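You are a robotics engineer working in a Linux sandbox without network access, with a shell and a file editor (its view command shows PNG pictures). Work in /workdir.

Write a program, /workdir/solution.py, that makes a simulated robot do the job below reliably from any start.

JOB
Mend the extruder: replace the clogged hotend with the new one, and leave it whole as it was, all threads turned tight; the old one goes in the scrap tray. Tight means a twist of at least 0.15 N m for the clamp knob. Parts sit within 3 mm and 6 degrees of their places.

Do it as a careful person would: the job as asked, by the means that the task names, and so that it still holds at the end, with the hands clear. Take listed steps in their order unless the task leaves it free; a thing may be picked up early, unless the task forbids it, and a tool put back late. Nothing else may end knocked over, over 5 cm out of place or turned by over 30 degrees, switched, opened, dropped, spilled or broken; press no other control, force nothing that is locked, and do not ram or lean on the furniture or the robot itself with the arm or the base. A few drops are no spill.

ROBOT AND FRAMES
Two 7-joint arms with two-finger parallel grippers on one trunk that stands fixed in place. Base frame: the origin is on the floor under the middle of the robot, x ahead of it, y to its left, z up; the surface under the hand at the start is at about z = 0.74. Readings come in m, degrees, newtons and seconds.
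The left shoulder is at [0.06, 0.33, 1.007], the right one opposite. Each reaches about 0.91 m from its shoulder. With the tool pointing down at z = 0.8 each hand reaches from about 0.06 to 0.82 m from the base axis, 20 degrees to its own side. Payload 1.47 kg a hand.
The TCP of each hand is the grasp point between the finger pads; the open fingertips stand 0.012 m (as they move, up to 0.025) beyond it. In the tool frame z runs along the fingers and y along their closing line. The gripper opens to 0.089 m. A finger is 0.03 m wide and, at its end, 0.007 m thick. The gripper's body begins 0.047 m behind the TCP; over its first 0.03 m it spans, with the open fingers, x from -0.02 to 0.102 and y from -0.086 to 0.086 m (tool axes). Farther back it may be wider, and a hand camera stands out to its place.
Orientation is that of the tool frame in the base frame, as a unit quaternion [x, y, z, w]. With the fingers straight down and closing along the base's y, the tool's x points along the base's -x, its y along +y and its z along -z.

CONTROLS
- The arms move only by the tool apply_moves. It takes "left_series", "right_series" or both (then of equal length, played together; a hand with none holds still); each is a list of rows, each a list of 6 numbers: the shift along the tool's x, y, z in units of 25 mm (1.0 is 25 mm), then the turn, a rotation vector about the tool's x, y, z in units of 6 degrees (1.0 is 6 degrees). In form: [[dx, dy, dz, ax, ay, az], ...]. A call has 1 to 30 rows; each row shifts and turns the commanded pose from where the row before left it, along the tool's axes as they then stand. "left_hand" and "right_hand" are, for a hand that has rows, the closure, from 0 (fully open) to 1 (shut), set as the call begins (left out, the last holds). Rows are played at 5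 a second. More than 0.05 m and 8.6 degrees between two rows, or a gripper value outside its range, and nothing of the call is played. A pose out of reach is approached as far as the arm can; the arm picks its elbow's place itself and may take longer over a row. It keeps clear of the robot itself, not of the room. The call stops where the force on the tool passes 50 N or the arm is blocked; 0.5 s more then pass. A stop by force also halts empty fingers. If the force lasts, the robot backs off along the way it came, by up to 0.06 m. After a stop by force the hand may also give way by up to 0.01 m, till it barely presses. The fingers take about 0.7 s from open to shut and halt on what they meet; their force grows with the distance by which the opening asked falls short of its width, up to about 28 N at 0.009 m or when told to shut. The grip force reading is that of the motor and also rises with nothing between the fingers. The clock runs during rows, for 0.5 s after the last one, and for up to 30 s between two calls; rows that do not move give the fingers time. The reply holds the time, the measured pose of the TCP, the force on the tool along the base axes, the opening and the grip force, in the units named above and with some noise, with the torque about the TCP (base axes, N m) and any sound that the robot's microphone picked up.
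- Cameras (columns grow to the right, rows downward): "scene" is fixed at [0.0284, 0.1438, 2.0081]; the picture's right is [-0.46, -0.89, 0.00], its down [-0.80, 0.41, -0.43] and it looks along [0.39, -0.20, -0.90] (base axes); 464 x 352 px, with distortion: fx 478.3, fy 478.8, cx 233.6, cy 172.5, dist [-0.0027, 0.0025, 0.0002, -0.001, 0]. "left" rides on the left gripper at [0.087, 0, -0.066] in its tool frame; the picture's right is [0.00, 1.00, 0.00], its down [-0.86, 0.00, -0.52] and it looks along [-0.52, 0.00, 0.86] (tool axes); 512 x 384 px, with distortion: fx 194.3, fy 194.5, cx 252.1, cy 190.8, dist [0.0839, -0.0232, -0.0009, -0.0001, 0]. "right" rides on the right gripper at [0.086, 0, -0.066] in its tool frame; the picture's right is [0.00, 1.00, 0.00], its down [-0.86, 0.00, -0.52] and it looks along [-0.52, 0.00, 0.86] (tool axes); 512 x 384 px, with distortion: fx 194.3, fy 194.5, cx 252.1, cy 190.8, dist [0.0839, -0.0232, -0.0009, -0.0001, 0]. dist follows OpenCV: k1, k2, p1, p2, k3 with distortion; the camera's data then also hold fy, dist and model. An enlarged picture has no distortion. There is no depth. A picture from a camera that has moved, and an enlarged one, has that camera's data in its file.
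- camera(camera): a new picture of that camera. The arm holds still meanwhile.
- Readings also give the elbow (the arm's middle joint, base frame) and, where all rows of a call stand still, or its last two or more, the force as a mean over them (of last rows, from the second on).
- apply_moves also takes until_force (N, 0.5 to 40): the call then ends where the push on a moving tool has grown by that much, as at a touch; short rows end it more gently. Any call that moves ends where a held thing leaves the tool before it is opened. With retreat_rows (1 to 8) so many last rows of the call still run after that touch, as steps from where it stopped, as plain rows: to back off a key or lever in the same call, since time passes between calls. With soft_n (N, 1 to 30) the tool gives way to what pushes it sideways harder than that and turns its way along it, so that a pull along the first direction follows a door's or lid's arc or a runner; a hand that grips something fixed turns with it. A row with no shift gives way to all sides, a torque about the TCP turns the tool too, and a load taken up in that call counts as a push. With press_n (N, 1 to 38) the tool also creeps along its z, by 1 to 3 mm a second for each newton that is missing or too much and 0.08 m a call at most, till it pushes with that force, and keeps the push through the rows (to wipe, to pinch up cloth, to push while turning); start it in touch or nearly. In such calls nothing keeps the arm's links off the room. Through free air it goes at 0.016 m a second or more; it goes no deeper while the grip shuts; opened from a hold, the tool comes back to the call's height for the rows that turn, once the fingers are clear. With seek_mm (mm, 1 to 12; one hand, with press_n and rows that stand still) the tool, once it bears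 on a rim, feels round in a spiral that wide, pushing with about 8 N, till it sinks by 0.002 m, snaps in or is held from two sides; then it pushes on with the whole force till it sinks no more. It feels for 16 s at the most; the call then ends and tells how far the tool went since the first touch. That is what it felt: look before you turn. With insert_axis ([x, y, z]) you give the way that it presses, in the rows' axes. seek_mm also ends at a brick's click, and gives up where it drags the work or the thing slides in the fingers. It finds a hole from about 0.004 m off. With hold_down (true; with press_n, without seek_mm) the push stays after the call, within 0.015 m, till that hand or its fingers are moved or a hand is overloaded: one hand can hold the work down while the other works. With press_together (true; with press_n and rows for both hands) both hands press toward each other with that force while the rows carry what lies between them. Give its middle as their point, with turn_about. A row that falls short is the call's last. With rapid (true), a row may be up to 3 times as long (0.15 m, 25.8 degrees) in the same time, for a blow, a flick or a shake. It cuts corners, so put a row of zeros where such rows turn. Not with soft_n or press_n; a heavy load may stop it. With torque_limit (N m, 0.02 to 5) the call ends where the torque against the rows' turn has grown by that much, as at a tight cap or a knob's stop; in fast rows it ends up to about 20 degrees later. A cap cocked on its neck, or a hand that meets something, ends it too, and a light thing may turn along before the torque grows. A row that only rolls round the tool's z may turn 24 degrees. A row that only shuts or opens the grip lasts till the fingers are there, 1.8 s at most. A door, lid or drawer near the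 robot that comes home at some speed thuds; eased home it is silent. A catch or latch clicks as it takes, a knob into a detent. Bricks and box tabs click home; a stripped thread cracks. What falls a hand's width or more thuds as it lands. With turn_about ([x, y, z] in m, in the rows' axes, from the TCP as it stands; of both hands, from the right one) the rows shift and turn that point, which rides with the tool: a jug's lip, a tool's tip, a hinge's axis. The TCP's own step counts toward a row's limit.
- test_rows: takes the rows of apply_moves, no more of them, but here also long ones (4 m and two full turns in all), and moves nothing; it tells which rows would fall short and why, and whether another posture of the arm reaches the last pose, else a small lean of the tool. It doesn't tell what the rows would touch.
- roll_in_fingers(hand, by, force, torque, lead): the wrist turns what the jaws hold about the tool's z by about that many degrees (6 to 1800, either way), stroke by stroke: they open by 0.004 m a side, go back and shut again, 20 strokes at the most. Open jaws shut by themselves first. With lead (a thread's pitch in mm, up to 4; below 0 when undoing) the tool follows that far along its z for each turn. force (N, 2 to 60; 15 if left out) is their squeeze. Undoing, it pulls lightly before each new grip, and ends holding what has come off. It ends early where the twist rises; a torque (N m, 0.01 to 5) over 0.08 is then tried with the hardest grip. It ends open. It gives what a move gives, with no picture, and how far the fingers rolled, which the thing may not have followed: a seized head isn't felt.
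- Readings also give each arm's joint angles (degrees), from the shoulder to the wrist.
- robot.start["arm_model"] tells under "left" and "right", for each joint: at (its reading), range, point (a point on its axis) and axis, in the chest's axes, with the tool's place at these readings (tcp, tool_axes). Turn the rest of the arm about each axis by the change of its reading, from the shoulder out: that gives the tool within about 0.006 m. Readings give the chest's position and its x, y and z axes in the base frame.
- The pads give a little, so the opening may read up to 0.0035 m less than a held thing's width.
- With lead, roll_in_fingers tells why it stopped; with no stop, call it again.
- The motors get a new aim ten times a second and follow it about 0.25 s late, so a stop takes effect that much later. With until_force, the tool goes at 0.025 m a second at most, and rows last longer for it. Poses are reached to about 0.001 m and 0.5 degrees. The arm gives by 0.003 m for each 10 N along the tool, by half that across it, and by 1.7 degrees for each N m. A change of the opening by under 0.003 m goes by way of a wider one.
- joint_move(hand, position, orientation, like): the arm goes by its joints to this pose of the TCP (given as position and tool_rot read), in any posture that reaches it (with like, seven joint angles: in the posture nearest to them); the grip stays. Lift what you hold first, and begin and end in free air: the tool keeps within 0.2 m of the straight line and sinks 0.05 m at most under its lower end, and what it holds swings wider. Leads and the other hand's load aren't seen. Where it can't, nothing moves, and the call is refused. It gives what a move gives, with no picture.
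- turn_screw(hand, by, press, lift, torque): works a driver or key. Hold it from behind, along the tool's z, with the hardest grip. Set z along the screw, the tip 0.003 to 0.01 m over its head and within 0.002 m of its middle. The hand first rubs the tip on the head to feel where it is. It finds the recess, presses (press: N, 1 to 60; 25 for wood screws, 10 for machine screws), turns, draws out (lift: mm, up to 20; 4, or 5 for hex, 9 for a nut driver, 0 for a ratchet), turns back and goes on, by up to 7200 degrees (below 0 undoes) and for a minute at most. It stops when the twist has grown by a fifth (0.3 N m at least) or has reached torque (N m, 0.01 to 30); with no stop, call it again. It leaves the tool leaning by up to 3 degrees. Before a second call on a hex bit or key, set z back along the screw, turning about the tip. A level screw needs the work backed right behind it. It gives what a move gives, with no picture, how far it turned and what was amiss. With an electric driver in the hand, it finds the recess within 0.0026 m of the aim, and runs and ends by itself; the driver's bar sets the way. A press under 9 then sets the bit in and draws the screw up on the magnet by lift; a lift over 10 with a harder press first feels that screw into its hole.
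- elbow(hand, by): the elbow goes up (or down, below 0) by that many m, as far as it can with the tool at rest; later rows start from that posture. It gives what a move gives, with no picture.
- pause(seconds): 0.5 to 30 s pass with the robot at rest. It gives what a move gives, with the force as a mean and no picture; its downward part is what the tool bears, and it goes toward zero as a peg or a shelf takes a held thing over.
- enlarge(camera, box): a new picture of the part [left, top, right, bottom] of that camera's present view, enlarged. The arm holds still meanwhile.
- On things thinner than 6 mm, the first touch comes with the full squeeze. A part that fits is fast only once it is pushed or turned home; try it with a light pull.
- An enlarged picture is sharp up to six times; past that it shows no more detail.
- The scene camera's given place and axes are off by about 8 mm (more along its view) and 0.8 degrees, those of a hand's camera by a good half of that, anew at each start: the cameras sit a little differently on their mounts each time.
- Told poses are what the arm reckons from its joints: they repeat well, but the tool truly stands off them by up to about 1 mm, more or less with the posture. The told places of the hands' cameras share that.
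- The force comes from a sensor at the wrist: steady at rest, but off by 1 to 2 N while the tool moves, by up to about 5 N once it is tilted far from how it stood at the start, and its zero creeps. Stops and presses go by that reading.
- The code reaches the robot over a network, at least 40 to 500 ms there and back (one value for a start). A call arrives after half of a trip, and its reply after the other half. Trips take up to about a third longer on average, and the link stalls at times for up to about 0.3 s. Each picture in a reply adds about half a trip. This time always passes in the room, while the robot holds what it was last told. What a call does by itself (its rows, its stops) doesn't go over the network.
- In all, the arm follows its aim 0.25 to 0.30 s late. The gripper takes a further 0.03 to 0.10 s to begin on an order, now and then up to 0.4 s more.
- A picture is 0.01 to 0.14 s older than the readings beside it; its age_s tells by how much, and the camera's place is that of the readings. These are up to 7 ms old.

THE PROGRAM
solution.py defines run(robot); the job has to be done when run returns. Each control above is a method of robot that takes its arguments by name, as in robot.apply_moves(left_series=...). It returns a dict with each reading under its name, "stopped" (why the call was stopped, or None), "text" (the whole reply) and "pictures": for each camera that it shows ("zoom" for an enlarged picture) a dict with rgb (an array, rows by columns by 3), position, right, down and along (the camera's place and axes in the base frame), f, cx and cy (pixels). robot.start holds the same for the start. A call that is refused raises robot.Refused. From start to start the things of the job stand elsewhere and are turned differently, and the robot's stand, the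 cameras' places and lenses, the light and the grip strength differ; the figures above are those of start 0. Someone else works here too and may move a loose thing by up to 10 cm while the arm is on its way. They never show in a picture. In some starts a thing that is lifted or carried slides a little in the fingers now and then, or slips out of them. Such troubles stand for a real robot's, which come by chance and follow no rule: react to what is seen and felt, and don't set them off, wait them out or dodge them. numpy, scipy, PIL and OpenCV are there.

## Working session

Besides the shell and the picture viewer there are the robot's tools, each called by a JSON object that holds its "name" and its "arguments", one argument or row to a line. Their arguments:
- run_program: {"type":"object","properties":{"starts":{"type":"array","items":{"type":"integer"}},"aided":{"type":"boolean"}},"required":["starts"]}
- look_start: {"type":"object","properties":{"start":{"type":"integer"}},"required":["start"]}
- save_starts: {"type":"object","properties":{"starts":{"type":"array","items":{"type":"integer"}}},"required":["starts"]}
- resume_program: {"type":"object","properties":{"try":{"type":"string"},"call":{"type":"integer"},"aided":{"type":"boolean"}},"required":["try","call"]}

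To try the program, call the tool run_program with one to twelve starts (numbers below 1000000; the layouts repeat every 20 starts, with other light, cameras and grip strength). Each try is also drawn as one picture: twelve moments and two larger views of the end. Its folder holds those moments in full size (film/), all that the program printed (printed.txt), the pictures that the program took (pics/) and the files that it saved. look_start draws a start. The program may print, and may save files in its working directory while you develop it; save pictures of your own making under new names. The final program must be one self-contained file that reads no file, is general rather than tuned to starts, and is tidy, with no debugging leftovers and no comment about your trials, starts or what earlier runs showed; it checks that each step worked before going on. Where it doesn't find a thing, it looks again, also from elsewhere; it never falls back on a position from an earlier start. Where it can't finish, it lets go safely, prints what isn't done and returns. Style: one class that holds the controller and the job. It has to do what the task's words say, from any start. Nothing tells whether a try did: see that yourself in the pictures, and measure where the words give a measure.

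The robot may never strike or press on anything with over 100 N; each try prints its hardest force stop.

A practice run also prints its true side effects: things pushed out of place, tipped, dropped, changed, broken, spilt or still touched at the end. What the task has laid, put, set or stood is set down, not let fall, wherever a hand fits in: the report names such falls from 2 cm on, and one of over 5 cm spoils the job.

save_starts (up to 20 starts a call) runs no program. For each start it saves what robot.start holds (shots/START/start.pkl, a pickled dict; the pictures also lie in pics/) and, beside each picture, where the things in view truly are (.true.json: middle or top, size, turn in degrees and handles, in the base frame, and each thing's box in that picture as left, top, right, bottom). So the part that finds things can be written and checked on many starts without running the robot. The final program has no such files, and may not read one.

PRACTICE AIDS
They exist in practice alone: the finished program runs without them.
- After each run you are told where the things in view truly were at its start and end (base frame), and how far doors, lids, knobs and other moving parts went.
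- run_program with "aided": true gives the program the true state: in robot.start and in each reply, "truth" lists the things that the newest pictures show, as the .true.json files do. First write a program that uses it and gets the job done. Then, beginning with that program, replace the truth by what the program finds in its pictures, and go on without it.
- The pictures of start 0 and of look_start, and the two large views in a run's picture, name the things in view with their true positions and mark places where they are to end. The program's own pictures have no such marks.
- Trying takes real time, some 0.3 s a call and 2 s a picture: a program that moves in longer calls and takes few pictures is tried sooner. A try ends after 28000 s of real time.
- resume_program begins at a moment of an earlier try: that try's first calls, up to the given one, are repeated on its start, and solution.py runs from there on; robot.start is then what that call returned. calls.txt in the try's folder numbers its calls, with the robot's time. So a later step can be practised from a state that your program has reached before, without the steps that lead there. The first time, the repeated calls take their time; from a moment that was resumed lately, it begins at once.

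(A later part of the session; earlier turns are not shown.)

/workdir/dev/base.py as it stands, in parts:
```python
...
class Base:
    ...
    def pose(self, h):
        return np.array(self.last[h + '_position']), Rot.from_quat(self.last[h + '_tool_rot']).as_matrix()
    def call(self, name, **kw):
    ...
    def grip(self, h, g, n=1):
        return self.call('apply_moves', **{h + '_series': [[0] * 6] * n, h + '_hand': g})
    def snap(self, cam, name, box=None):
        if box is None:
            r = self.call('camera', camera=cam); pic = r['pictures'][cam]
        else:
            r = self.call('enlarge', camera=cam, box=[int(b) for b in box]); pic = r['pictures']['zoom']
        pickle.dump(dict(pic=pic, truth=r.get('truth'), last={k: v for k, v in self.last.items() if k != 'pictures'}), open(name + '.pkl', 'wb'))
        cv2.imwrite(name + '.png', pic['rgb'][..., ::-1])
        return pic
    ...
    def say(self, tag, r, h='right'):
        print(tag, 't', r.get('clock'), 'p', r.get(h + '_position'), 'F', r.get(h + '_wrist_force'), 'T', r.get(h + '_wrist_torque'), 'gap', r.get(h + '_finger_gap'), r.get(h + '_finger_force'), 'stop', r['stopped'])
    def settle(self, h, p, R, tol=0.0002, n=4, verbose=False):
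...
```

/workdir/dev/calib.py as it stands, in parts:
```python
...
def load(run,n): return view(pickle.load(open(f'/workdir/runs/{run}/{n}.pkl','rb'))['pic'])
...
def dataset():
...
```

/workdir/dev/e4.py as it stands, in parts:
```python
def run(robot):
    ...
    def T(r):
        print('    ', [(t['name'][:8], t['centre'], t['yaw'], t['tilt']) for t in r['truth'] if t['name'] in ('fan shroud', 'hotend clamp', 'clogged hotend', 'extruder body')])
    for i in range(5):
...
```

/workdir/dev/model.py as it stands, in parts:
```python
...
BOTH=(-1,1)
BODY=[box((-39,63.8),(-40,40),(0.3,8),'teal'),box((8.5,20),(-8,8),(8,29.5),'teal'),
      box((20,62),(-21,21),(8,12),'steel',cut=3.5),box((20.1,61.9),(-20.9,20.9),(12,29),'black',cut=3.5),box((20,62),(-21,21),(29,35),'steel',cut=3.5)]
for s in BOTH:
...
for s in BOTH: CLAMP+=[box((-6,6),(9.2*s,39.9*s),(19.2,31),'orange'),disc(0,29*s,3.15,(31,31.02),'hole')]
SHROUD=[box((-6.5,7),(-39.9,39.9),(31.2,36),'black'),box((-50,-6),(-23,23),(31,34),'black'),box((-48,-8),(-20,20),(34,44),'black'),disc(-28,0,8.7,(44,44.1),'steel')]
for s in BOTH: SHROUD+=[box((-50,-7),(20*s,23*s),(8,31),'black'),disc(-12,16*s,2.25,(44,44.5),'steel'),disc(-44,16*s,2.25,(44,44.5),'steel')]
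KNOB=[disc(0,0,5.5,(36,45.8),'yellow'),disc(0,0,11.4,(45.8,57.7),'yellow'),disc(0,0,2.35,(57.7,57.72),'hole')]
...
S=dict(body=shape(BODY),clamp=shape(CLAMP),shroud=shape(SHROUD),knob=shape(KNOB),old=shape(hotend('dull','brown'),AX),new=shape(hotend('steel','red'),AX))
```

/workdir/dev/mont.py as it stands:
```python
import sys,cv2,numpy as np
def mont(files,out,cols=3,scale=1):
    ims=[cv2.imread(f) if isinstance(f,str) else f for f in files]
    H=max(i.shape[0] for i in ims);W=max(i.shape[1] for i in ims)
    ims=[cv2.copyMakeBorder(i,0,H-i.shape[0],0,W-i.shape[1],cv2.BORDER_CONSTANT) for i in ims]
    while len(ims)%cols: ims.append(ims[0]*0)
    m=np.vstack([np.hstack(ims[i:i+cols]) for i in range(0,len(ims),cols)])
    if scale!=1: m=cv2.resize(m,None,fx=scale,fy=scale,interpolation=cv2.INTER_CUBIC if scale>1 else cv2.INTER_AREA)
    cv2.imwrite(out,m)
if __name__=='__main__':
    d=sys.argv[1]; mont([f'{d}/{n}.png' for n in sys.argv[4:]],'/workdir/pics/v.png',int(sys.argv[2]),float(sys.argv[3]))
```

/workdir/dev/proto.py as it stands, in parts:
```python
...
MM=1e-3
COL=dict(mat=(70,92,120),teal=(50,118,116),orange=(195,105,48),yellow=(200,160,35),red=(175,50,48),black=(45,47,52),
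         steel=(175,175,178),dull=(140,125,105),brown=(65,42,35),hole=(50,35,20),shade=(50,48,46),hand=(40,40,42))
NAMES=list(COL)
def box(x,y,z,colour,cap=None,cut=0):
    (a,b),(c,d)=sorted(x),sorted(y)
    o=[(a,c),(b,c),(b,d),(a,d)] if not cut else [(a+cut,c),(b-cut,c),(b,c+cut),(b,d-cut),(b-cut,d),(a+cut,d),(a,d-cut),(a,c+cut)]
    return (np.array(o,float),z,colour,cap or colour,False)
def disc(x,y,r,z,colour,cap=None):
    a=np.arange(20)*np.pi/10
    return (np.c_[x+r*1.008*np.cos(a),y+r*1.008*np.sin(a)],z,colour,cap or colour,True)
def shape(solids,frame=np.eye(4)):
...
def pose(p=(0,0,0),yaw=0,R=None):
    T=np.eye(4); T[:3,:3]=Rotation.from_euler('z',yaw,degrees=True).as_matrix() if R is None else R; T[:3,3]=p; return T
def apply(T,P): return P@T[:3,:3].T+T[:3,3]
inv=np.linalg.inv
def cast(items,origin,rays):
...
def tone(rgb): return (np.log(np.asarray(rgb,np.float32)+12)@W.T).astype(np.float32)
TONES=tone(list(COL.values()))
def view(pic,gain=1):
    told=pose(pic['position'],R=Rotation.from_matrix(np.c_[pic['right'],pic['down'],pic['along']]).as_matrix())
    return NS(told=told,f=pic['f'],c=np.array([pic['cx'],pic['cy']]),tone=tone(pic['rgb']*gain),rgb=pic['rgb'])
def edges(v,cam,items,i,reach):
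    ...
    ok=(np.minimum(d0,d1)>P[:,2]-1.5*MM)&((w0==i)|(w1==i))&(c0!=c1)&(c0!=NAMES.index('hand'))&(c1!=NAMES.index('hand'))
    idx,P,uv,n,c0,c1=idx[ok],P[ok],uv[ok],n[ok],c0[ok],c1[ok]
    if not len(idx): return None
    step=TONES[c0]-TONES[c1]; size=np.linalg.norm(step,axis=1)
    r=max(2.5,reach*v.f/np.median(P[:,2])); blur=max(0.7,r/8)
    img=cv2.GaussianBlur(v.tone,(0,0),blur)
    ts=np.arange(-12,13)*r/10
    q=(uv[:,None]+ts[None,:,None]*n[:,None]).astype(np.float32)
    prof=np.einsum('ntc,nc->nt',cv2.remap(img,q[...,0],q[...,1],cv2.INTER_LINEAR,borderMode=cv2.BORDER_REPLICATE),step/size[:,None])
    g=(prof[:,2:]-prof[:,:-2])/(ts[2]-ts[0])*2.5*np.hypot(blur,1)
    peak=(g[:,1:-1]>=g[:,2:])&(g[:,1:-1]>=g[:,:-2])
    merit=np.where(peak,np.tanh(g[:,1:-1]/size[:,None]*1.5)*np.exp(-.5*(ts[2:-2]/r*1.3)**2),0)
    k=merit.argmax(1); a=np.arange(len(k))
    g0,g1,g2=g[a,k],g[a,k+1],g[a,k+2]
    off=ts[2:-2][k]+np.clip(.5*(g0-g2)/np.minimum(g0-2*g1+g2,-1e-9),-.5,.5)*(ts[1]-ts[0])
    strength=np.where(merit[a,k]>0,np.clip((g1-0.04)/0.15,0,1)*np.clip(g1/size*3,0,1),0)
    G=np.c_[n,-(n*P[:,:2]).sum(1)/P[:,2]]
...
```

```bash
cd /workdir/dev; python3 - <<'EOF'
m=open('model.py').read()
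m=m.replace("(8,12),'steel'","(8.4,14),'steel'").replace("(12,29),'black',cut=3.5","(14,28.5),'black',cut=4.5").replace("(29,35)","(28.5,35)").replace("(8.5,20),(-8,8),(8,29.5)","(8,20),(-8,8),(8,29)")
m=m.replace("box((-6.5,7)","box((-6.75,6.75)").replace("(-50,","(-50.1,").replace("(-48,-8)","(-48.4,-8.6)").replace("disc(-28,0,8.7","disc(-28.5,0,8.55").replace("disc(-12,","disc(-12.5,").replace("disc(-44,","disc(-44.5,").replace("2.25,(44,44.5)","2.2,(44,44.7)")
m+='''
TRAY=[box((-65,65),(-55,55),(0,4),'red',cut=5)]
for s in BOTH: TRAY+=[box((62*s,65*s),(-50,50),(4,28),'red'),box((-60,60),(52*s,55*s),(4,28),'red')]
S['tray']=shape(TRAY)
'''
open('model.py','w').write(m)
EOF
cat > stats.py <<'EOF'
from calib import *
import io,contextlib
data={n:[] for n in NAMES}
def collect(v,cam,items,per=300):
    H,Wd=v.tone.shape[:2]; st=2 if v.f<200 else 3
    lo,hi=[],[]
    for s,T in items:
        P=apply(inv(cam)@T,s.point); uv=P[:,:2]/P[:,2:]*v.f+v.c; lo.append(uv.min(0)); hi.append(uv.max(0))
    lo=np.maximum(np.min(lo,0)-8,0).astype(int); hi=np.minimum(np.max(hi,0)+8,(Wd,H if v.f>200 else 232)).astype(int)
    U,V=np.meshgrid(np.arange(lo[0],hi[0],st),np.arange(lo[1],hi[1],st))
    if U.size==0: return
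    q=(np.c_[U.ravel(),V.ravel()]-v.c)/v.f; rays=np.c_[q,np.ones(len(q))]@cam[:3,:3].T
    col=np.concatenate([cast(items,cam[:3,3],rays[i:i+3000])[1] for i in range(0,len(rays),3000)]).reshape(U.shape)
    for c in np.unique(col):
        m=cv2.erode((col==c).astype(np.uint8),np.ones((2,2) if v.f<200 else (3,3)))>0
        t=v.tone[V[m],U[m]]
        if len(t): data[NAMES[c]].append(t[np.random.permutation(len(t))[:per]])
def gain_of(rgb):
    x=rgb[20:230].reshape(-1,3).astype(float); m=(x[:,2]>1.25*x[:,0])&(x[:,2]>1.08*x[:,1])&(x[:,2]<200)
    return np.array(COL['mat'])/np.median(x[m],0)
for s in range(20):
    d=pickle.load(open(f'../shots/{s}/start.pkl','rb'))
    T=sum((json.load(open(f'../shots/{s}/pics/000_{c}.true.json'))['things'] for c in ('scene','left','right')),[])
    g=lambda n:[t for t in T if t['name']==n][0]
    e=g('extruder body'); B=pose((*e['centre'][:2],.74),e['yaw']+90)@pose((-.0125,0,0))
    n=g('new hotend'); N=pose((*n['centre'][:2],.732),n['yaw']+90)@pose((.0275,0,0))
    t=g('scrap tray'); TR=pose((*t['centre'][:2],.74),t['yaw']+90)
    for h in ('left','right'):
        pic=dict(d['pictures'][h]); K=np.array([[pic['f'],0,pic['cx']],[0,pic['fy'],pic['cy']],[0,0,1]]); K2=K.copy(); K2[1,1]=pic['f']
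        pic['rgb']=cv2.undistort(pic['rgb'],K,pic['dist'],None,K2); gn=gain_of(pic['rgb'])
        if h=='right': print(s,np.round(gn,2),end='; ')
        v=view(pic,gn)
        for grp in ([(S['body'],B),(S['clamp'],B),(S['shroud'],B),(S['knob'],B@pose((0,.029,0))),(S['knob'],B@pose((0,-.029,0)))],[(S['new'],N)],[(S['tray'],TR)]):
            cam=v.told.copy()
            for reach in (10,8,6,4,3):
                es=[x for x in (edges(v,cam,grp,i,reach*MM) for i in range(len(grp))) if x]
                if not es: break
                G=np.concatenate([x.G for x in es]); m=np.concatenate([x.miss for x in es]); w=np.concatenate([x.strength for x in es])/(1+(m/(reach*MM/3))**2)
                cam=cam@pose(-np.linalg.solve(G.T@(G*w[:,None])+np.eye(3)*.5,G.T@(w*m)))
            collect(v,cam,grp)
def report():
    print()
    for n,x in data.items():
        if x:
            x=np.concatenate(x); q=np.percentile(x,[5,16,50,84,95],axis=0)
            print(f'{n:7s}',len(x),*[np.round(q[:,i],2) for i in range(3)])
        data[n]=[]
report()
sets,_=dataset(); C,poses=pickle.load(open('c.pkl','rb'))
gn=gain_of(pickle.load(open('../shots/6/start.pkl','rb'))['pictures']['right']['rgb'])
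for v,its in sets:
    v.tone=tone(v.rgb*gn); collect(v,v.told@C,[(S[s],poses[k]) for s,k in its])
report(); print(TONES.round(2)[0])
EOF
python3 stats.py
```

```text
0 [1.27 1.28 1.35]; 1 [1.4  1.42 1.46]; 2 [1.27 1.37 1.5 ]; 3 [1.08 1.08 1.08]; 4 [1.09 1.15 1.22]; 5 [0.91 0.89 0.92]; 6 [1.08 1.11 1.2 ]; 7 [1.19 1.18 1.14]; 8 [1.52 1.46 1.52]; 9 [0.99 1.01 1.04]; 10 [1.4  1.39 1.45]; 11 [1.21 1.23 1.29]; 12 [1.25 1.21 1.21]; 13 [1.13 1.19 1.3 ]; 14 [1.11 1.14 1.25]; 15 [1.13 1.16 1.25]; 16 [1.3  1.31 1.38]; 17 [1.17 1.18 1.29]; 18 [1.11 1.11 1.21]; 19 [1.56 1.59 1.64]; 
mat     33210 [-0.36 -0.35 -0.33 -0.27 -0.07] [-0.04 -0.02 -0.    0.01  0.01] [2.52 2.66 2.75 2.82 2.86]
teal    2186 [-0.6  -0.57 -0.49 -0.28  0.06] [0.   0.13 0.25 0.29 0.32] [2.18 2.41 2.61 2.73 2.82]
orange  65 [0.38 0.48 0.62 0.83 0.97] [-0.04 -0.03  0.01  0.07  0.11] [2.32 2.44 2.61 2.74 2.84]
yellow  1072 [0.13 0.44 0.78 1.   1.14] [0.05 0.15 0.3  0.41 0.48] [2.63 2.76 2.98 3.12 3.2 ]
red     11900 [0.08 0.35 0.59 0.78 0.96] [-0.47 -0.42 -0.35 -0.25 -0.12] [2.19 2.41 2.77 2.92 3.03]
black   3784 [-0.27 -0.18 -0.08 -0.01  0.23] [-0.04 -0.03 -0.01  0.04  0.12] [2.04 2.16 2.36 2.66 2.89]
steel   2254 [-0.18 -0.11 -0.04  0.    0.5 ] [-0.28 -0.02 -0.01 -0.    0.  ] [2.72 2.91 3.16 3.3  3.39]
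shade   180 [-0.19 -0.13 -0.08 -0.01  0.22] [-0.18 -0.07 -0.02 -0.01 -0.  ] [2.6  2.72 2.96 3.11 3.17]

mat     10800 [-0.35 -0.34 -0.32 -0.29 -0.16] [-0.02 -0.01 -0.    0.01  0.01] [2.44 2.6  2.83 2.94 2.98]
teal    7200 [-0.63 -0.53 -0.43 -0.33 -0.26] [0.13 0.17 0.22 0.27 0.32] [2.3  2.47 2.71 2.92 3.01]
orange  3473 [0.6  0.67 0.79 0.88 0.93] [-0.03 -0.01  0.03  0.07  0.09] [2.47 2.56 2.8  3.04 3.07]
yellow  2100 [0.62 0.71 0.87 0.97 1.05] [0.23 0.28 0.35 0.41 0.45] [2.69 2.83 2.97 3.09 3.17]
black   6051 [-0.25 -0.19 -0.08 -0.02  0.02] [-0.03 -0.02 -0.01  0.05  0.09] [1.89 2.11 2.37 2.64 2.8 ]
steel   8444 [-0.12 -0.08 -0.04 -0.    0.01] [-0.02 -0.02 -0.01 -0.    0.01] [2.94 3.07 3.21 3.31 3.36]
dull    3120 [-0.02  0.06  0.13  0.45  0.68] [-0.09 -0.08 -0.05  0.01  0.02] [2.36 2.53 2.72 2.96 3.09]
brown   280 [-0.05  0.01  0.15  0.49  0.87] [-0.08 -0.07 -0.04  0.04  0.08] [1.79 1.93 2.25 2.49 2.91]
hole    315 [0.68 0.8  1.02 1.21 1.34] [-0.22 -0.14 -0.03  0.27  0.48] [2.04 2.11 2.23 2.36 2.44]
shade   1553 [-0.08 -0.03  0.01  0.08  0.16] [-0.02 -0.01  0.01  0.04  0.06] [2.17 2.38 2.67 2.75 2.81]
[-0.34 -0.    2.79]
```

```bash
cd /workdir
cat > dev/p1_model.py <<'EOF'
"""Swap the extruder's clogged hotend for the new one.

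The knobs, the fan shroud and the clamp come off and are set aside, the old hotend goes in the scrap tray,
and everything goes back together round the new one. Things are found by fitting simple solid models to
the hand cameras' pictures. Poses are 4 x 4 matrices in metres; the models are drawn in millimetres.
"""
from types import SimpleNamespace as Record

import cv2
import numpy as np
from numpy.linalg import inv, norm
from scipy import ndimage
from scipy.optimize import least_squares
from scipy.spatial.transform import Rotation

MM = 0.001
DEG = np.pi / 180
TABLE = 0.74
SHOULDER = {"left": np.array([0.06, 0.33]), "right": np.array([0.06, -0.33])}
REACH = 0.70                # from the shoulder, with the fingers pointing down
ROLL = (15, 320)            # the hand's yaw against the arm's bearing that the last joint allows
WIDEST = 0.0888             # the fingers' full opening
PITCH = 0.8 * MM            # of the studs' thread
THREAD = 5.2 * MM           # how far a knob travels on it
TIGHT = 0.20                # N m that a knob has to bear: the 0.15 asked for and a margin for the sensor
CELL, MAP_CORNER, MAP_SIZE = 0.005, np.array([0.1, -0.9]), (190, 300)

# Each material's usual tone (red against blue, green against both, lightness) and its spread.
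MATERIALS = {
    "mat": ((-0.33, 0.00, 2.78), (0.06, 0.035, 0.22)),
    "teal": ((-0.47, 0.23, 2.68), (0.14, 0.07, 0.25)),
    "orange": ((0.78, 0.03, 2.78), (0.20, 0.08, 0.30)),
    "yellow": ((0.85, 0.34, 2.97), (0.22, 0.10, 0.25)),
    "red": ((0.62, -0.35, 2.75), (0.25, 0.11, 0.28)),
    "black": ((-0.07, 0.00, 2.30), (0.09, 0.05, 0.28)),
    "steel": ((-0.04, 0.00, 3.17), (0.08, 0.04, 0.25)),
    "tarnish": ((0.13, -0.02, 2.85), (0.10, 0.06, 0.28)),
    "shade": ((-0.02, 0.00, 2.55), (0.11, 0.06, 0.35)),
    "burnt": ((0.30, -0.03, 2.25), (0.28, 0.08, 0.30)),
    "hole": ((0.90, 0.10, 2.25), (0.40, 0.30, 0.30)),
    "hand": ((-0.05, 0.00, 2.20), (0.10, 0.05, 0.30)),
}
MATERIAL = {name: i for i, name in enumerate(MATERIALS)}
TONES, SPREADS = np.array(list(MATERIALS.values()), np.float32).transpose(1, 0, 2)
TO_TONE = np.array([[0.707, 0, -0.707], [-0.408, 0.816, -0.408], [0.2, 0.2, 0.2]], np.float32)
MAT_RGB = np.array([70, 92, 120])


def pose(place=(0, 0, 0), turn=(0, 0, 0)):
    """A pose from a place and a rotation vector or matrix."""
    T = np.eye(4)
    T[:3, :3] = turn if np.ndim(turn) == 2 else Rotation.from_rotvec(turn).as_matrix()
    T[:3, 3] = place
    return T


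def offset(T):
    """The six numbers of a pose: its place and its rotation vector."""
    return np.r_[T[:3, 3], Rotation.from_matrix(T[:3, :3]).as_rotvec()]


def apply(T, points):
    return np.asarray(points) @ T[:3, :3].T + T[:3, 3]


def raised(T, by):
    return pose((0, 0, by)) @ T


def spin(degrees):
    return pose(turn=(0, 0, degrees * DEG))


def downward(place, yaw):
    """The tool with its fingers straight down; at yaw 0 its camera is on the robot's side."""
    return pose(place) @ spin(yaw) @ np.diag([-1.0, 1, -1, 1])


def fingertip(gap):
    """How far the fingertips stand beyond the TCP at this opening."""
    return np.sqrt(0.055 ** 2 - (gap / 2 - 0.009) ** 2) - 0.0296


def box(x, y, z, material, ends=None, cut=0):
    """An upright box, with its four upright edges cut off by `cut`."""
    (a, b), (c, d) = sorted(x), sorted(y)
    outline = [(a + cut, c), (b - cut, c), (b, c + cut), (b, d - cut), (b - cut, d), (a + cut, d), (a, d - cut),
               (a, c + cut)]
    return np.array(outline if cut else outline[::2], float), z, material, ends or material, False


def disc(x, y, radius, z, material):
    """An upright cylinder."""
    angle = np.arange(20) * np.pi / 10
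    return np.c_[np.cos(angle), np.sin(angle)] * radius * 1.008 + (x, y), z, material, material, True


def model(solids, frame=np.eye(4)):
    """Convex solids as the planes of their faces and points along their edges."""
    planes, materials, first, samples = [], [], [], []
    for outline, (low, high), side, ends, smooth in solids:
        k, n = len(planes), len(outline)
        first.append(k)
        materials += [MATERIAL[side]] * n + [MATERIAL[ends]] * 2
        for i, (p, q) in enumerate(zip(outline, np.roll(outline, -1, axis=0))):
            out = np.array([q[1] - p[1], p[0] - q[0]]) / norm(q - p)
            planes.append((*out, 0, out @ p))
            edges = [((*p, high), (*q, high), n + 1, False)]
            if high - low > 1:
                edges += [((*p, low), (*q, low), n, False), ((*p, low), (*p, high), (i - 1) % n, smooth)]
            for a, b, other, outline_only in edges:
                along = np.subtract(b, a)
                count = max(1, round(norm(along) / 1.5))
                samples += [(*(a + along * (j + 0.5) / count), *along / norm(along), k + i, k + other, outline_only)
                            for j in range(count)]
        planes += [(0, 0, -1, -low), (0, 0, 1, high)]
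    planes, samples = np.array(planes, float), np.array(samples)
    normals, points = planes[:, :3] @ frame[:3, :3].T, apply(frame, samples[:, :3] * MM)
    middle = (points.min(0) + points.max(0)) / 2
    return Record(normals=normals, depths=planes[:, 3] * MM + normals @ frame[:3, 3], materials=np.array(materials),
                  first=first, points=points, tangents=samples[:, 3:6] @ frame[:3, :3].T,
                  faces=samples[:, 6:8].astype(int), outline_only=samples[:, 8] > 0, middle=middle,
                  radius=norm(points - middle, axis=1).max() + MM)


def hotend(metal, sock):
    solids = [disc(0, 0, 8, (3, 6.5), metal), disc(0, 0, 6, (-3, 3), metal), disc(0, 0, 8, (-7, -3), metal),
              disc(0, 0, 4.8, (-36, -7), "shade"), disc(0, 0, 1.9, (-42, -36), "steel"),
              disc(0, 0, 8, (-55, -41.5), sock)]
    solids += [box((-11, 11), (-11, 11), (-9.85 - 3.2 * i, -8.3 - 3.2 * i), metal, "shade") for i in range(9)]
    return model(solids, pose((0, 0, 19 * MM), np.array([[0, 0, 1], [1, 0, 0], [0, 1, 0]])))


def fingers(gap):
    """The fingers in the tool's frame, drawn generously: all that they may hide."""
    inner, tip = gap / 2 / MM, fingertip(gap) / MM
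    return model([solid for s in (-1, 1) for solid in (
        box((-16.5, 16.5), (s * (inner - 0.8), s * (inner + 8.5)), (tip - 60, tip + 1.5), "hand"),
        box((-16.5, 16.5), (s * inner, s * (inner + 15)), (tip - 60, tip - 16), "hand"),
        box((-22, 22), (s * (inner - 2), s * 90), (-70, tip - 42), "hand"))])


def part(shape, colour, patch, grip=None, width=0, opening=0, seat=0, turns=360):
    """`colour` marks the part out, in a patch of about so many mm2. It is gripped along its y, `width` wide,
    with the fingertips at `grip` (x, z). It looks the same when turned by `turns` degrees."""
    hold = grip and downward((grip[0] * MM, 0, grip[1] * MM + fingertip(width * MM)), 180)
    return Record(shape=shape, colour=MATERIAL[colour], patch=patch * MM ** 2, hold=hold, width=width * MM,
                  opening=min(opening * MM, WIDEST), seat=pose((0, seat * MM, 0)), turns=turns)


# All of the extruder's parts are drawn where they sit in it: the origin is on the table midway between
# the studs, and x points to the motor.
BODY = model([box((-39, 63.7), (-39.9, 39.9), (0.3, 8), "teal"), box((8, 20), (-8, 8), (8, 29), "teal"),
              box((20, 62), (-21, 21), (8.4, 14), "steel", cut=3.5),
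              box((20.1, 61.9), (-20.9, 20.9), (14, 28.5), "black", cut=4.5),
              box((20, 62), (-21, 21), (28.5, 35), "steel", cut=3.5),
              *(box((-6, 6), (9 * s, 39.9 * s), (8, 19), "teal") for s in (-1, 1)),
              *(disc(0, 29 * s, 2.5, (19, 42.2), "steel") for s in (-1, 1))])
CLAMP = model([box((-6, 6), (-9.3, 9.3), (27.6, 31), "orange"),
               *(box((-6, 6), (9.3 * s, 39.9 * s), (19.1, 31), "orange") for s in (-1, 1)),
               *(disc(0, 29 * s, 3.15, (31, 31.02), "hole") for s in (-1, 1))])
SHROUD = model([box((-6.75, 6.75), (-39.9, 39.9), (31.2, 36), "black"), box((-50.1, -6), (-23, 23), (31, 34), "black"),
                box((-48.4, -8.6), (-20, 20), (34, 44), "black"), disc(-28.5, 0, 8.55, (44, 44.1), "steel"),
                *(box((-50.1, -7), (19.8 * s, 23 * s), (8, 31), "black") for s in (-1, 1)),
                *(disc(x, y, 2.2, (44, 44.7), "steel") for x in (-12.5, -44.5) for y in (-16, 16))])
KNOB = model([disc(0, 0, 5.5, (36, 46), "yellow"), disc(0, 0, 11.45, (46, 57.6), "yellow"),
              disc(0, 0, 2.35, (57.6, 57.8), "hole")])
TRAY = model([box((-65, 65), (-55, 55), (0, 4), "red", cut=4),
              *(box((62 * s, 65 * s), (-51, 51), (4, 28), "red") for s in (-1, 1)),
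              *(box((-61, 61), (52 * s, 55 * s), (4, 28), "red") for s in (-1, 1))])
PARTS = {
    "body": part(BODY, "teal", 3000),
    "tray": part(TRAY, "red", 16000, turns=180),
    "old hotend": part(hotend("tarnish", "burnt"), "tarnish", 700, (-25.5, 15), 22, 36),
    "new hotend": part(hotend("steel", "red"), "red", 250, (-25.5, 15), 22, 36),
    "clamp": part(CLAMP, "orange", 1100, (0, 21), 80, 89, turns=180),
    "shroud": part(SHROUD, "black", 3000, (-28.5, 23), 46, 62),
    "left knob": part(KNOB, "yellow", 550, (0, 47.5), 23, 35, seat=29, turns=0),
    "right knob": part(KNOB, "yellow", 550, (0, 47.5), 23, 35, seat=-29, turns=0),
}
KNOBS = ("left knob", "right knob")

EOF
cat > dev/p2_vision.py <<'EOF'

class Mender:
    """The controller and the job."""

    def __init__(self, robot):
        self.robot = robot
        self.reply = robot.start
        self.aim = {hand: self.tool(hand) for hand in SHOULDER}
        self.home = dict(self.aim)
        self.busy = set(SHOULDER)
        self.gain, self.mount, self.error = {}, {}, {}
        self.calibrated = set()
        self.places = {}            # name: (what carries it: None, "body" or a hand; its pose in that frame)
        self.mat = np.zeros(MAP_SIZE, bool)
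        self.to_do = []

    # ---------------------------------------------------------------- where things are

    def tool(self, hand):
        return pose(self.reply[hand + "_position"], Rotation.from_quat(self.reply[hand + "_tool_rot"]).as_matrix())

    def frame(self, carrier):
        return np.eye(4) if carrier is None else self.tool(carrier) if carrier in SHOULDER else self.where(carrier)

    def where(self, name):
        carrier, T = self.places[name]
        return self.frame(carrier) @ T

    def note(self, name, T, carrier=None):
        self.places[name] = carrier, inv(self.frame(carrier)) @ T

    def middle(self, name):
        return apply(self.where(name), PARTS[name].shape.middle)

    def outline(self, name):
        return apply(self.where(name), PARTS[name].shape.points)

    def with_parts(self, name):
        """The thing and what is fitted to it, as models with their poses in its frame."""
        return [(PARTS[name].shape, np.eye(4))] + [
            (PARTS[other].shape, T) for other, (carrier, T) in self.places.items() if carrier == name]

    def surroundings(self, name, view):
        """All else that the view may show."""
        return view.fingers + [(PARTS[other].shape, self.where(other)) for other, (carrier, _) in self.places.items()
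                               if name not in (other, carrier)]

    @staticmethod
    def resting(name, T, height=TABLE):
        """The pose T, moved up or down so that the thing stands at this height."""
        return raised(T, height - apply(T, PARTS[name].shape.points)[:, 2].min())

    # ---------------------------------------------------------------- pictures

    def view_from(self, hand, picture):
        """A picture made ready for fitting: no distortion, no colour cast, the camera's error taken out."""
        rgb, f, centre = picture["rgb"], picture["f"], np.array([picture["cx"], picture["cy"]])
        if picture.get("dist") is not None:
            lens, plain = (np.array([[f, 0, centre[0]], [0, fy, centre[1]], [0, 0, 1]]) for fy in (picture["fy"], f))
            rgb = cv2.undistort(rgb, lens, np.array(picture["dist"]), None, plain)
        axes = np.c_[picture["right"], picture["down"], picture["along"]]
        told = pose(picture["position"], Rotation.from_matrix(axes).as_matrix())
        if hand not in self.gain:
            pixels = rgb.reshape(-1, 3).astype(float)
            red, green, blue = pixels.T
            bluish = (blue > 1.25 * red) & (blue > 1.08 * green) & (blue > 40) & (blue < 200)
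            self.gain[hand] = MAT_RGB / np.median(pixels[bluish], axis=0) if bluish.any() else np.ones(3)
            self.mount[hand] = Record(T=inv(self.tool(hand)) @ told, f=f, centre=centre, size=rgb.shape[1::-1])
            self.error[hand] = np.eye(4)
        tone = np.log((rgb * self.gain[hand]).astype(np.float32) + 12) @ TO_TONE.T
        return Record(hand=hand, told=told, T=told @ self.error[hand], f=f, centre=centre, tone=tone, blurred={},
                      size=rgb.shape[1::-1], fingers=[(fingers(self.reply[hand + "_finger_gap"]), self.tool(hand))])

    def look(self, hand, point, span):
        """An enlarged view that shows `span` to each side of the point."""
        mount = self.mount[hand]
        x, y, z = apply(inv(self.tool(hand) @ mount.T @ self.error[hand]), point)
        size = np.array(mount.size)
        half = size / 2 * np.clip(span * mount.f / max(z, 0.02) / (size[1] / 2), 1 / 6, 1)
        at = np.clip(np.array([x, y]) / max(z, 0.02) * mount.f + mount.centre, half, size - half)
        reply = self.robot.enlarge(camera=hand, box=[int(round(edge)) for edge in (*(at - half), *(at + half))])
        return self.view_from(hand, reply["pictures"]["zoom"])

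    def look_round(self, hand):
        """The camera's whole view; it also adds to the map of the mat."""
        return self.chart(self.view_from(hand, self.robot.camera(camera=hand)["pictures"][hand]))

    def chart(self, view):
        cells = np.indices(MAP_SIZE).reshape(2, -1).T * CELL + MAP_CORNER
        pixels, depth = self.project(view, np.c_[cells, np.full(len(cells), TABLE)])
        shown = np.flatnonzero(self.inside(view, pixels) & (depth > 0.05) & (depth < 0.7))
        u, v = np.round(pixels[shown]).astype(int).T
        self.mat.flat[shown[self.likeness(self.blur(view, 1.0)[v, u], MATERIAL["mat"]) > 0.55]] = True
        return view

    @staticmethod
    def project(view, points):
        P = apply(inv(view.T), points)
        return P[..., :2] / np.maximum(P[..., 2:], 1e-3) * view.f + view.centre, P[..., 2]

    @staticmethod
    def inside(view, pixels):
        return ((pixels > 4) & (pixels < np.subtract(view.size, 5))).all(-1)

    @staticmethod
    def rays(view, pixels):
        return np.c_[(pixels - view.centre) / view.f, np.ones(len(pixels))] @ view.T[:3, :3].T

    @staticmethod
    def blur(view, by):
        by = round(by * 4) / 4
        if by not in view.blurred:
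            view.blurred[by] = cv2.GaussianBlur(view.tone, (0, 0), by)
        return view.blurred[by]

    @staticmethod
    def likeness(tone, material):
        """From 0 to 1: how well a tone suits the material."""
        return 1 / (1 + ((((tone - TONES[material]) / SPREADS[material]) ** 2).sum(-1) / 6) ** 2)

    def cast(self, view, things, pixels):
        """What these pixels would show: the depth, the material, and which of the things it is (-1: none)."""
        rays = self.rays(view, pixels)
        depth, material, which = np.full(len(rays), np.inf), np.zeros(len(rays), int), np.full(len(rays), -1)
        units = rays / norm(rays, axis=1)[:, None]
        for i, (shape, T) in enumerate(things):
            middle = apply(T, shape.middle) - view.T[:3, 3]
            near = np.flatnonzero(middle @ middle - (units @ middle) ** 2 < shape.radius ** 2)
            if not len(near):
                continue
            slope = rays[near] @ T[:3, :3] @ shape.normals.T + 1e-12
            reach = (shape.depths - shape.normals @ apply(inv(T), view.T[:3, 3])) / slope
            entries = np.where(slope < 0, reach, -np.inf)
            enter = np.maximum.reduceat(entries, shape.first, axis=1)
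            leave = np.minimum.reduceat(np.where(slope > 0, reach, np.inf), shape.first, axis=1)
            hit = np.where((enter < leave) & (enter > 0), enter, np.inf).min(1)
            front = hit < depth[near]
            depth[near[front]], which[near[front]] = hit[front], i
            material[near[front]] = shape.materials[(entries[front] == hit[front, None]).argmax(1)]
        return depth, material, which

    def drawn(self, view, things, others=(), count=30):
        """A grid of pixels over the things: those that show them, their materials, and the area of each."""
        corners, depth = self.project(view, np.vstack([apply(T, shape.points[::5]) for shape, T in things]))
        low, high = corners.min(0), corners.max(0)
        step = np.sqrt(np.prod(high - low + 1)) / count
        pixels = np.mgrid[low[0]:high[0]:step, low[1]:high[1]:step].reshape(2, -1).T
        _, material, which = self.cast(view, [*things, *others], pixels)
        own = (which >= 0) & (which < len(things))
        return pixels[own], material[own], (step * depth.mean() / view.f) ** 2

    def edges(self, view, things, others, reach):
        """Points on the things' visible edges, each with how far the picture's edge lies from it."""
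        P, along = [], []
        for shape, T in things:
            facing = (shape.normals @ apply(inv(T), view.T[:3, 3]) > shape.depths)[shape.faces]
            used = np.where(shape.outline_only, facing[:, 0] != facing[:, 1], facing.any(1))
            P.append(apply(T, shape.points[used]))
            along.append(shape.tangents[used] @ T[:3, :3].T)
        P, along = np.vstack(P), np.vstack(along)
        pixels, depth = self.project(view, P)
        across = (self.project(view, P + along * 1e-4)[0] - pixels)[:, ::-1] * (1, -1)
        across /= norm(across, axis=1)[:, None] + 1e-12
        aside = across * (0.03 * MM * view.f / np.maximum(depth, 0.02))[:, None]
        nearest, material, which = (a.reshape(2, -1) for a in self.cast(
            view, [*things, *others], np.vstack([pixels + aside, pixels - aside])))
        shown = (self.inside(view, pixels) & (depth > 0.02) & (nearest.min(0) > depth - 1.5 * MM)
                 & ((which >= 0) & (which < len(things))).any(0) & (material[0] != material[1])
                 & (material != MATERIAL["hand"]).all(0))
        if shown.sum() < 15:
            return None
        P, pixels, depth, across = P[shown], pixels[shown], depth[shown], across[shown]
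        step = TONES[material[0, shown]] - TONES[material[1, shown]]
        size = norm(step, axis=1)
        span = max(2.5, reach * view.f / np.median(depth))
        blur = max(0.75, span / 8)
        ticks = np.arange(-12, 13) * span / 10
        at = (pixels[:, None] + ticks[:, None] * across[:, None]).astype(np.float32)
        profile = cv2.remap(self.blur(view, blur), at, None, cv2.INTER_LINEAR, borderMode=cv2.BORDER_REPLICATE)
        profile = np.einsum("ntc,nc->nt", profile, step / size[:, None])
        rise = (profile[:, 2:] - profile[:, :-2]) / (span / 5) * 2.5 * np.hypot(blur, 1)
        peak = (rise[:, 1:-1] >= rise[:, 2:]) & (rise[:, 1:-1] >= rise[:, :-2])
        merit = peak * np.tanh(1.5 * rise[:, 1:-1] / size[:, None]) * np.exp(-0.85 * (ticks[2:-2] / span) ** 2)
        best = merit.argmax(1)
        before, top, after = (rise[np.arange(len(best)), best + k] for k in range(3))
        between = np.clip((before - after) / np.minimum(2 * (before - 2 * top + after), -1e-9), -0.5, 0.5)
        strength = (merit.max(1) > 0) * np.clip((top - 0.04) / 0.15, 0, 1) * np.clip(3 * top / size, 0, 1)
        normal = np.c_[across, -(across * (pixels - view.centre)).sum(1) / view.f] @ view.T[:3, :3].T
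        return Record(points=P, normal=normal, strength=strength, pixel=np.median(depth) / view.f,
                      miss=(ticks[2:-2][best] + between * span / 10) * depth / view.f)

    def fit(self, name, view, guess, spread, axes=np.eye(3), reach=4 * MM, whole=False):
        """The pose near `guess` at which the thing's edges lie on the picture's, and how well they do (0 to 1).

        `spread` is how far it may be off, along and about `axes`, in mm and degrees. With `whole`, the parts
        fitted to it count as well.
        """
        group, others = self.with_parts(name), self.surroundings(name, view)
        own = len(group) if whole else 1
        about = pose(apply(guess, PARTS[name].shape.middle), axes)
        stiffness = 1 / (np.array(spread) * ([MM] * 3 + [DEG] * 3)) ** 2
        change, T = np.zeros(6), guess
        for span in np.r_[np.geomspace(reach, MM, 7), MM, MM]:
            things = [(shape, T @ fitted) for shape, fitted in group]
            edges = self.edges(view, things[:own], things[own:] + others, span)
            if edges is None:
                return Record(T=guess, match=0, edge=0, cover=0)
            normal = edges.normal @ axes
            J = np.c_[normal, np.cross(apply(inv(about), edges.points) - change[:3], normal)]
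            scale = max(span / 3, 0.6 * edges.pixel)
            weight = edges.strength / (1 + (edges.miss / scale) ** 2) / (2 * scale) ** 2
            known = J.T @ (J * weight[:, None])
            change += np.linalg.solve(known + np.diag(stiffness), J.T @ (weight * edges.miss) - stiffness * change)
            T = about @ pose(change[:3], change[3:]) @ inv(about) @ guess
        edge = np.mean((np.abs(edges.miss) < max(0.5 * MM, edges.pixel)) & (edges.strength > 0.3))
        pixels, material, _ = self.drawn(view, things[:own], things[own:] + others)
        shown = self.inside(view, pixels)
        u, v = np.round(pixels[shown]).astype(int).T
        cover = self.likeness(view.tone[v, u], material[shown]).mean() if shown.sum() > 20 else 0
        return Record(T=T, match=min(edge, cover), edge=edge, cover=cover, about=about, known=known)

    def on_table(self, hand):
        """How a thing that rests on the table may be off its guessed pose, as this camera sees it."""
        height, tilt = (0.4, 0.15) if hand in self.calibrated else (6, 0.7)
        return 10, 10, height, tilt, tilt, 15

    def search(self, name, view):
        """Look for the thing all over the view. Gives the best fit, or None."""
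        info, group, others = PARTS[name], self.with_parts(name), self.surroundings(name, view)
        grid = np.mgrid[1:view.size[0]:3, 1:view.size[1]:3].T
        behind = self.cast(view, others, grid.reshape(-1, 2))[1].reshape(grid.shape[:2])
        behind = cv2.resize(behind.astype(np.uint8), view.size, interpolation=cv2.INTER_NEAREST)
        explained = self.likeness(view.tone, behind)
        hidden = cv2.dilate(np.uint8(behind == MATERIAL["hand"]), np.ones((5, 5))) > 0
        gains = np.array([np.where(hidden, 0, self.likeness(view.tone, m) - explained - 0.3)
                          for m in range(len(MATERIALS))])
        guesses = []
        for centre, spot, pixel in self.patches(info, view, gains[info.colour] > 0.15):
            shifts = np.mgrid[-8:9, -8:9].reshape(2, -1).T * max(1.0, info.shape.radius / 30 / pixel)
            for rest in self.rests(name):
                T = self.resting(name, pose(spot - apply(rest, info.shape.middle)) @ rest)
                pixels, material, area = self.drawn(view, [(shape, T @ fitted) for shape, fitted in group], count=22)
                if not (material == info.colour).any():
                    continue
                tried = shifts + centre - pixels[material == info.colour].mean(0)
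                u, v = np.clip(np.round(pixels + tried[:, None]), 0, np.subtract(view.size, 1)).astype(int).T
                score = gains[material[:, None], v, u].sum(0) * area
                middle = apply(T, info.shape.middle)
                moved = self.on_level(view, self.project(view, middle)[0] + tried[score.argmax()], middle[2])
                guesses.append((score.max(), pose(moved - middle) @ T))
        guesses.sort(key=lambda guess: -guess[0])
        fits = [self.fit(name, view, T, self.on_table(view.hand), reach=info.shape.radius / 12 + 2 * MM, whole=True)
                for score, T in guesses[:5] if score > 0.6 * guesses[0][0] > 0]
        best = max(fits, key=lambda fit: fit.edge + fit.cover, default=None)
        return best if best and best.match > 0.5 else None

    def patches(self, info, view, mask):
        """Patches of a thing's colour that have about its size: their pixel, place and scale."""
        join = max(1, round(0.1 * info.shape.radius * view.f / (view.T[2, 3] - TABLE + 0.05)))
        labels, count = ndimage.label(cv2.dilate(np.uint8(mask), np.ones((2 * join + 1,) * 2)))
        labels, found = labels * mask, []
        for label, pixels in enumerate(np.bincount(labels.ravel())):
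            if label == 0 or pixels < 6:
                continue
            centre = np.argwhere(labels == label).mean(0)[::-1]
            spot = self.on_level(view, centre, TABLE + 0.015)
            pixel = self.project(view, spot)[1] / view.f
            share = pixels * pixel ** 2 / info.patch
            if pixel > 0 and 0.12 < share < 4 and 0.15 < spot[0] < 0.95 and abs(spot[1]) < 0.75:
                found.append((abs(np.log(share)), centre, spot, pixel))
        return [patch[1:] for patch in sorted(found, key=lambda patch: patch[0])[:5]]

    def on_level(self, view, pixel, height):
        ray = self.rays(view, pixel[None])[0]
        return view.T[:3, 3] + ray * (height - view.T[2, 3]) / min(ray[2], -1e-3)

    @staticmethod
    def rests(name):
        """The ways in which the thing may lie."""
        return [spin(yaw) for yaw in range(0, PARTS[name].turns or 1, 12)]

    def level(self, name, T):
        """The pose of a thing that was seen on the table, with the camera's tilt and height error taken out."""
        up = T[2, :3]
        rest = max(self.rests(name), key=lambda rest: rest[2, :3] @ up)
        tilt = Rotation.align_vectors([[0, 0, 1]], [T[:3, :3] @ rest[2, :3]])[0].as_matrix()
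        about = pose(apply(T, PARTS[name].shape.middle))
        return self.resting(name, about @ pose(turn=tilt) @ inv(about) @ T)

    def solve_camera(self, hand, sightings):
        """The camera's error on its mount that makes several views of the extruder agree."""
        start = self.where("body")
        roots = [np.linalg.cholesky(fit.known + 1e-6 * np.eye(6)).T for _, fit in sightings]

        def misfit(x):
            error, body = pose(x[:3], x[3:6]), start @ pose((*x[6:8], 0), (0, 0, x[8]))
            rows = [x[:3] / (5 * MM), x[3:6] / (0.5 * DEG)]
            for (view, fit), root in zip(sightings, roots):
                seen = view.T @ inv(view.told @ error) @ body
                rows.append(root @ offset(inv(fit.about) @ seen @ inv(fit.T) @ fit.about) / 2)
            return np.concatenate(rows)

        x = least_squares(misfit, np.zeros(9), x_scale=MM, loss="soft_l1").x
        self.error[hand] = pose(x[:3], x[3:6])
        self.note("body", start @ pose((*x[6:8], 0), (0, 0, x[8])))
        return max(norm(apply(view.told @ self.error[hand] @ inv(view.T) @ fit.T, BODY.middle) - self.middle("body"))
                   for view, fit in sightings)

EOF
cat > dev/t1.py <<'EOF'
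import pickle,json,time,sys
exec(open('/workdir/dev/p1_model.py').read()+open('/workdir/dev/p2_vision.py').read())
for s in range(20):
    d=pickle.load(open(f'/workdir/shots/{s}/start.pkl','rb'))
    T=sum((json.load(open(f'/workdir/shots/{s}/pics/000_{c}.true.json'))['things'] for c in ('scene','left','right')),[])
    g=lambda n:[t for t in T if t['name']==n][0]
    m=Mender(Record(start=d))
    for n in ('old hotend','clamp','shroud')+KNOBS: m.places[n]=('body',PARTS[n].seat)
    views=[m.chart(m.view_from(h,d['pictures'][h])) for h in ('right','left')]
    out=f'{s:2d}'; t=time.time()
    for name,tn in (('body','extruder body'),('tray','scrap tray'),('new hotend','new hotend')):
        fs=[m.search(name,v) for v in views]; out+=' |'
        for f in fs:
            if f is None: out+='        -          '; continue
            L=m.level(name,f.T); c=apply(L,PARTS[name].shape.middle); tr=g(tn); per=PARTS[name].turns
            ya=(np.degrees(np.arctan2(L[1,0],L[0,0]))-tr['yaw']-90+per/2)%per-per/2
            out+=f' {norm(c[:2]-tr["centre"][:2])*1000:4.0f}mm{ya:4.0f} {f.edge:.2f} {f.cover:.2f}'
        fs=[f for f in fs if f]
        if fs: m.note(name,m.level(name,max(fs,key=lambda f:f.match).T))
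        elif name=='body': m.note('body',pose((5,5,0)))
    print(out,f'{time.time()-t:.1f}s')
EOF
python3 dev/t1.py
```

```text
 0 |    6mm   0 0.77 0.77    4mm   2 0.70 0.79 |   21mm  -0 0.78 0.73    2mm   0 0.85 0.85 |        -                  -           5.0s
 1 |    4mm   1 0.76 0.73   11mm   0 0.81 0.75 |   30mm  -1 0.73 0.68   10mm  -0 0.88 0.92 |        -                  -           4.4s
 2 |    3mm   1 0.79 0.73    4mm   0 0.82 0.76 |   19mm   1 0.74 0.69    6mm   0 0.87 0.91 |        -                  -           3.8s
 3 |    3mm   0 0.82 0.76    6mm   1 0.83 0.77 |   14mm  90 0.80 0.74    6mm  -1 0.92 0.95 |        -                  -           4.6s
 4 |    4mm   1 0.72 0.63    4mm  -0 0.87 0.81 |   23mm   0 0.85 0.79    6mm  -0 0.89 0.94 |        -                  -           4.8s
 5 |   11mm  -1 0.83 0.78   10mm   2 0.62 0.75 |   23mm  -0 0.87 0.86   11mm  -2 0.83 0.93 |        -                  -           6.0s
 6 |    2mm   1 0.80 0.76    1mm   0 0.83 0.82 |   26mm  -1 0.88 0.85    6mm  -0 0.90 0.95 |        -                  -           4.2s
 7 |    4mm   1 0.87 0.79    3mm  -0 0.74 0.70 |   20mm  -1 0.92 0.81    3mm   0 0.90 0.88 |        -                  -           3.9s
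 8 |        -              1mm   1 0.85 0.76 |   24mm   1 0.89 0.83    5mm   0 0.92 0.90 |        -                  -           4.9s
 9 |    5mm  -3 0.76 0.72        -           |   23mm  -0 0.81 0.80    8mm  -0 0.85 0.92 |        -                  -           2.7s
10 |    7mm  -0 0.76 0.71    8mm  -0 0.79 0.78 |    3mm   0 0.75 0.75   12mm   0 0.90 0.94 |        -                  -           5.0s
11 |    5mm   1 0.78 0.75    3mm   0 0.92 0.76 |   20mm  -1 0.81 0.67   10mm  -1 0.93 0.83 |        -                  -           3.4s
12 |    4mm  -0 0.81 0.74    7mm   0 0.80 0.80 |   22mm  -1 0.93 0.83    8mm  -1 0.82 0.90 |        -                  -           3.9s
13 |        -                  -           |   16mm  -0 0.92 0.64    1mm   0 0.84 0.63 |        -                  -           5.7s
14 |        -              4mm   0 0.89 0.77 |   13mm  -1 0.88 0.86    6mm  -1 0.88 0.93 |        -                  -           5.8s
15 |  205mm -47 0.60 0.71    8mm   1 0.72 0.80 |   18mm   1 0.91 0.86    8mm   1 0.76 0.79 |        -                  -           4.6s
16 |    3mm  -0 0.77 0.74  361mm  -7 0.54 0.65 |   20mm  -0 0.92 0.83   10mm  -1 0.87 0.89 |        -                  -           5.3s
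17 |        -             11mm  -0 0.87 0.81 |    3mm  -0 0.87 0.83    7mm  -2 0.91 0.90 |        -                  -           7.1s
18 |  188mm -66 0.54 0.70        -           |    1mm   1 0.85 0.86    3mm  -0 0.91 0.91 |        -                  -           6.3s
19 |    7mm  -0 0.82 0.65    5mm   1 0.86 0.77 |   19mm  -1 0.76 0.66    8mm  -1 0.87 0.82 |        -                  -           4.8s
```

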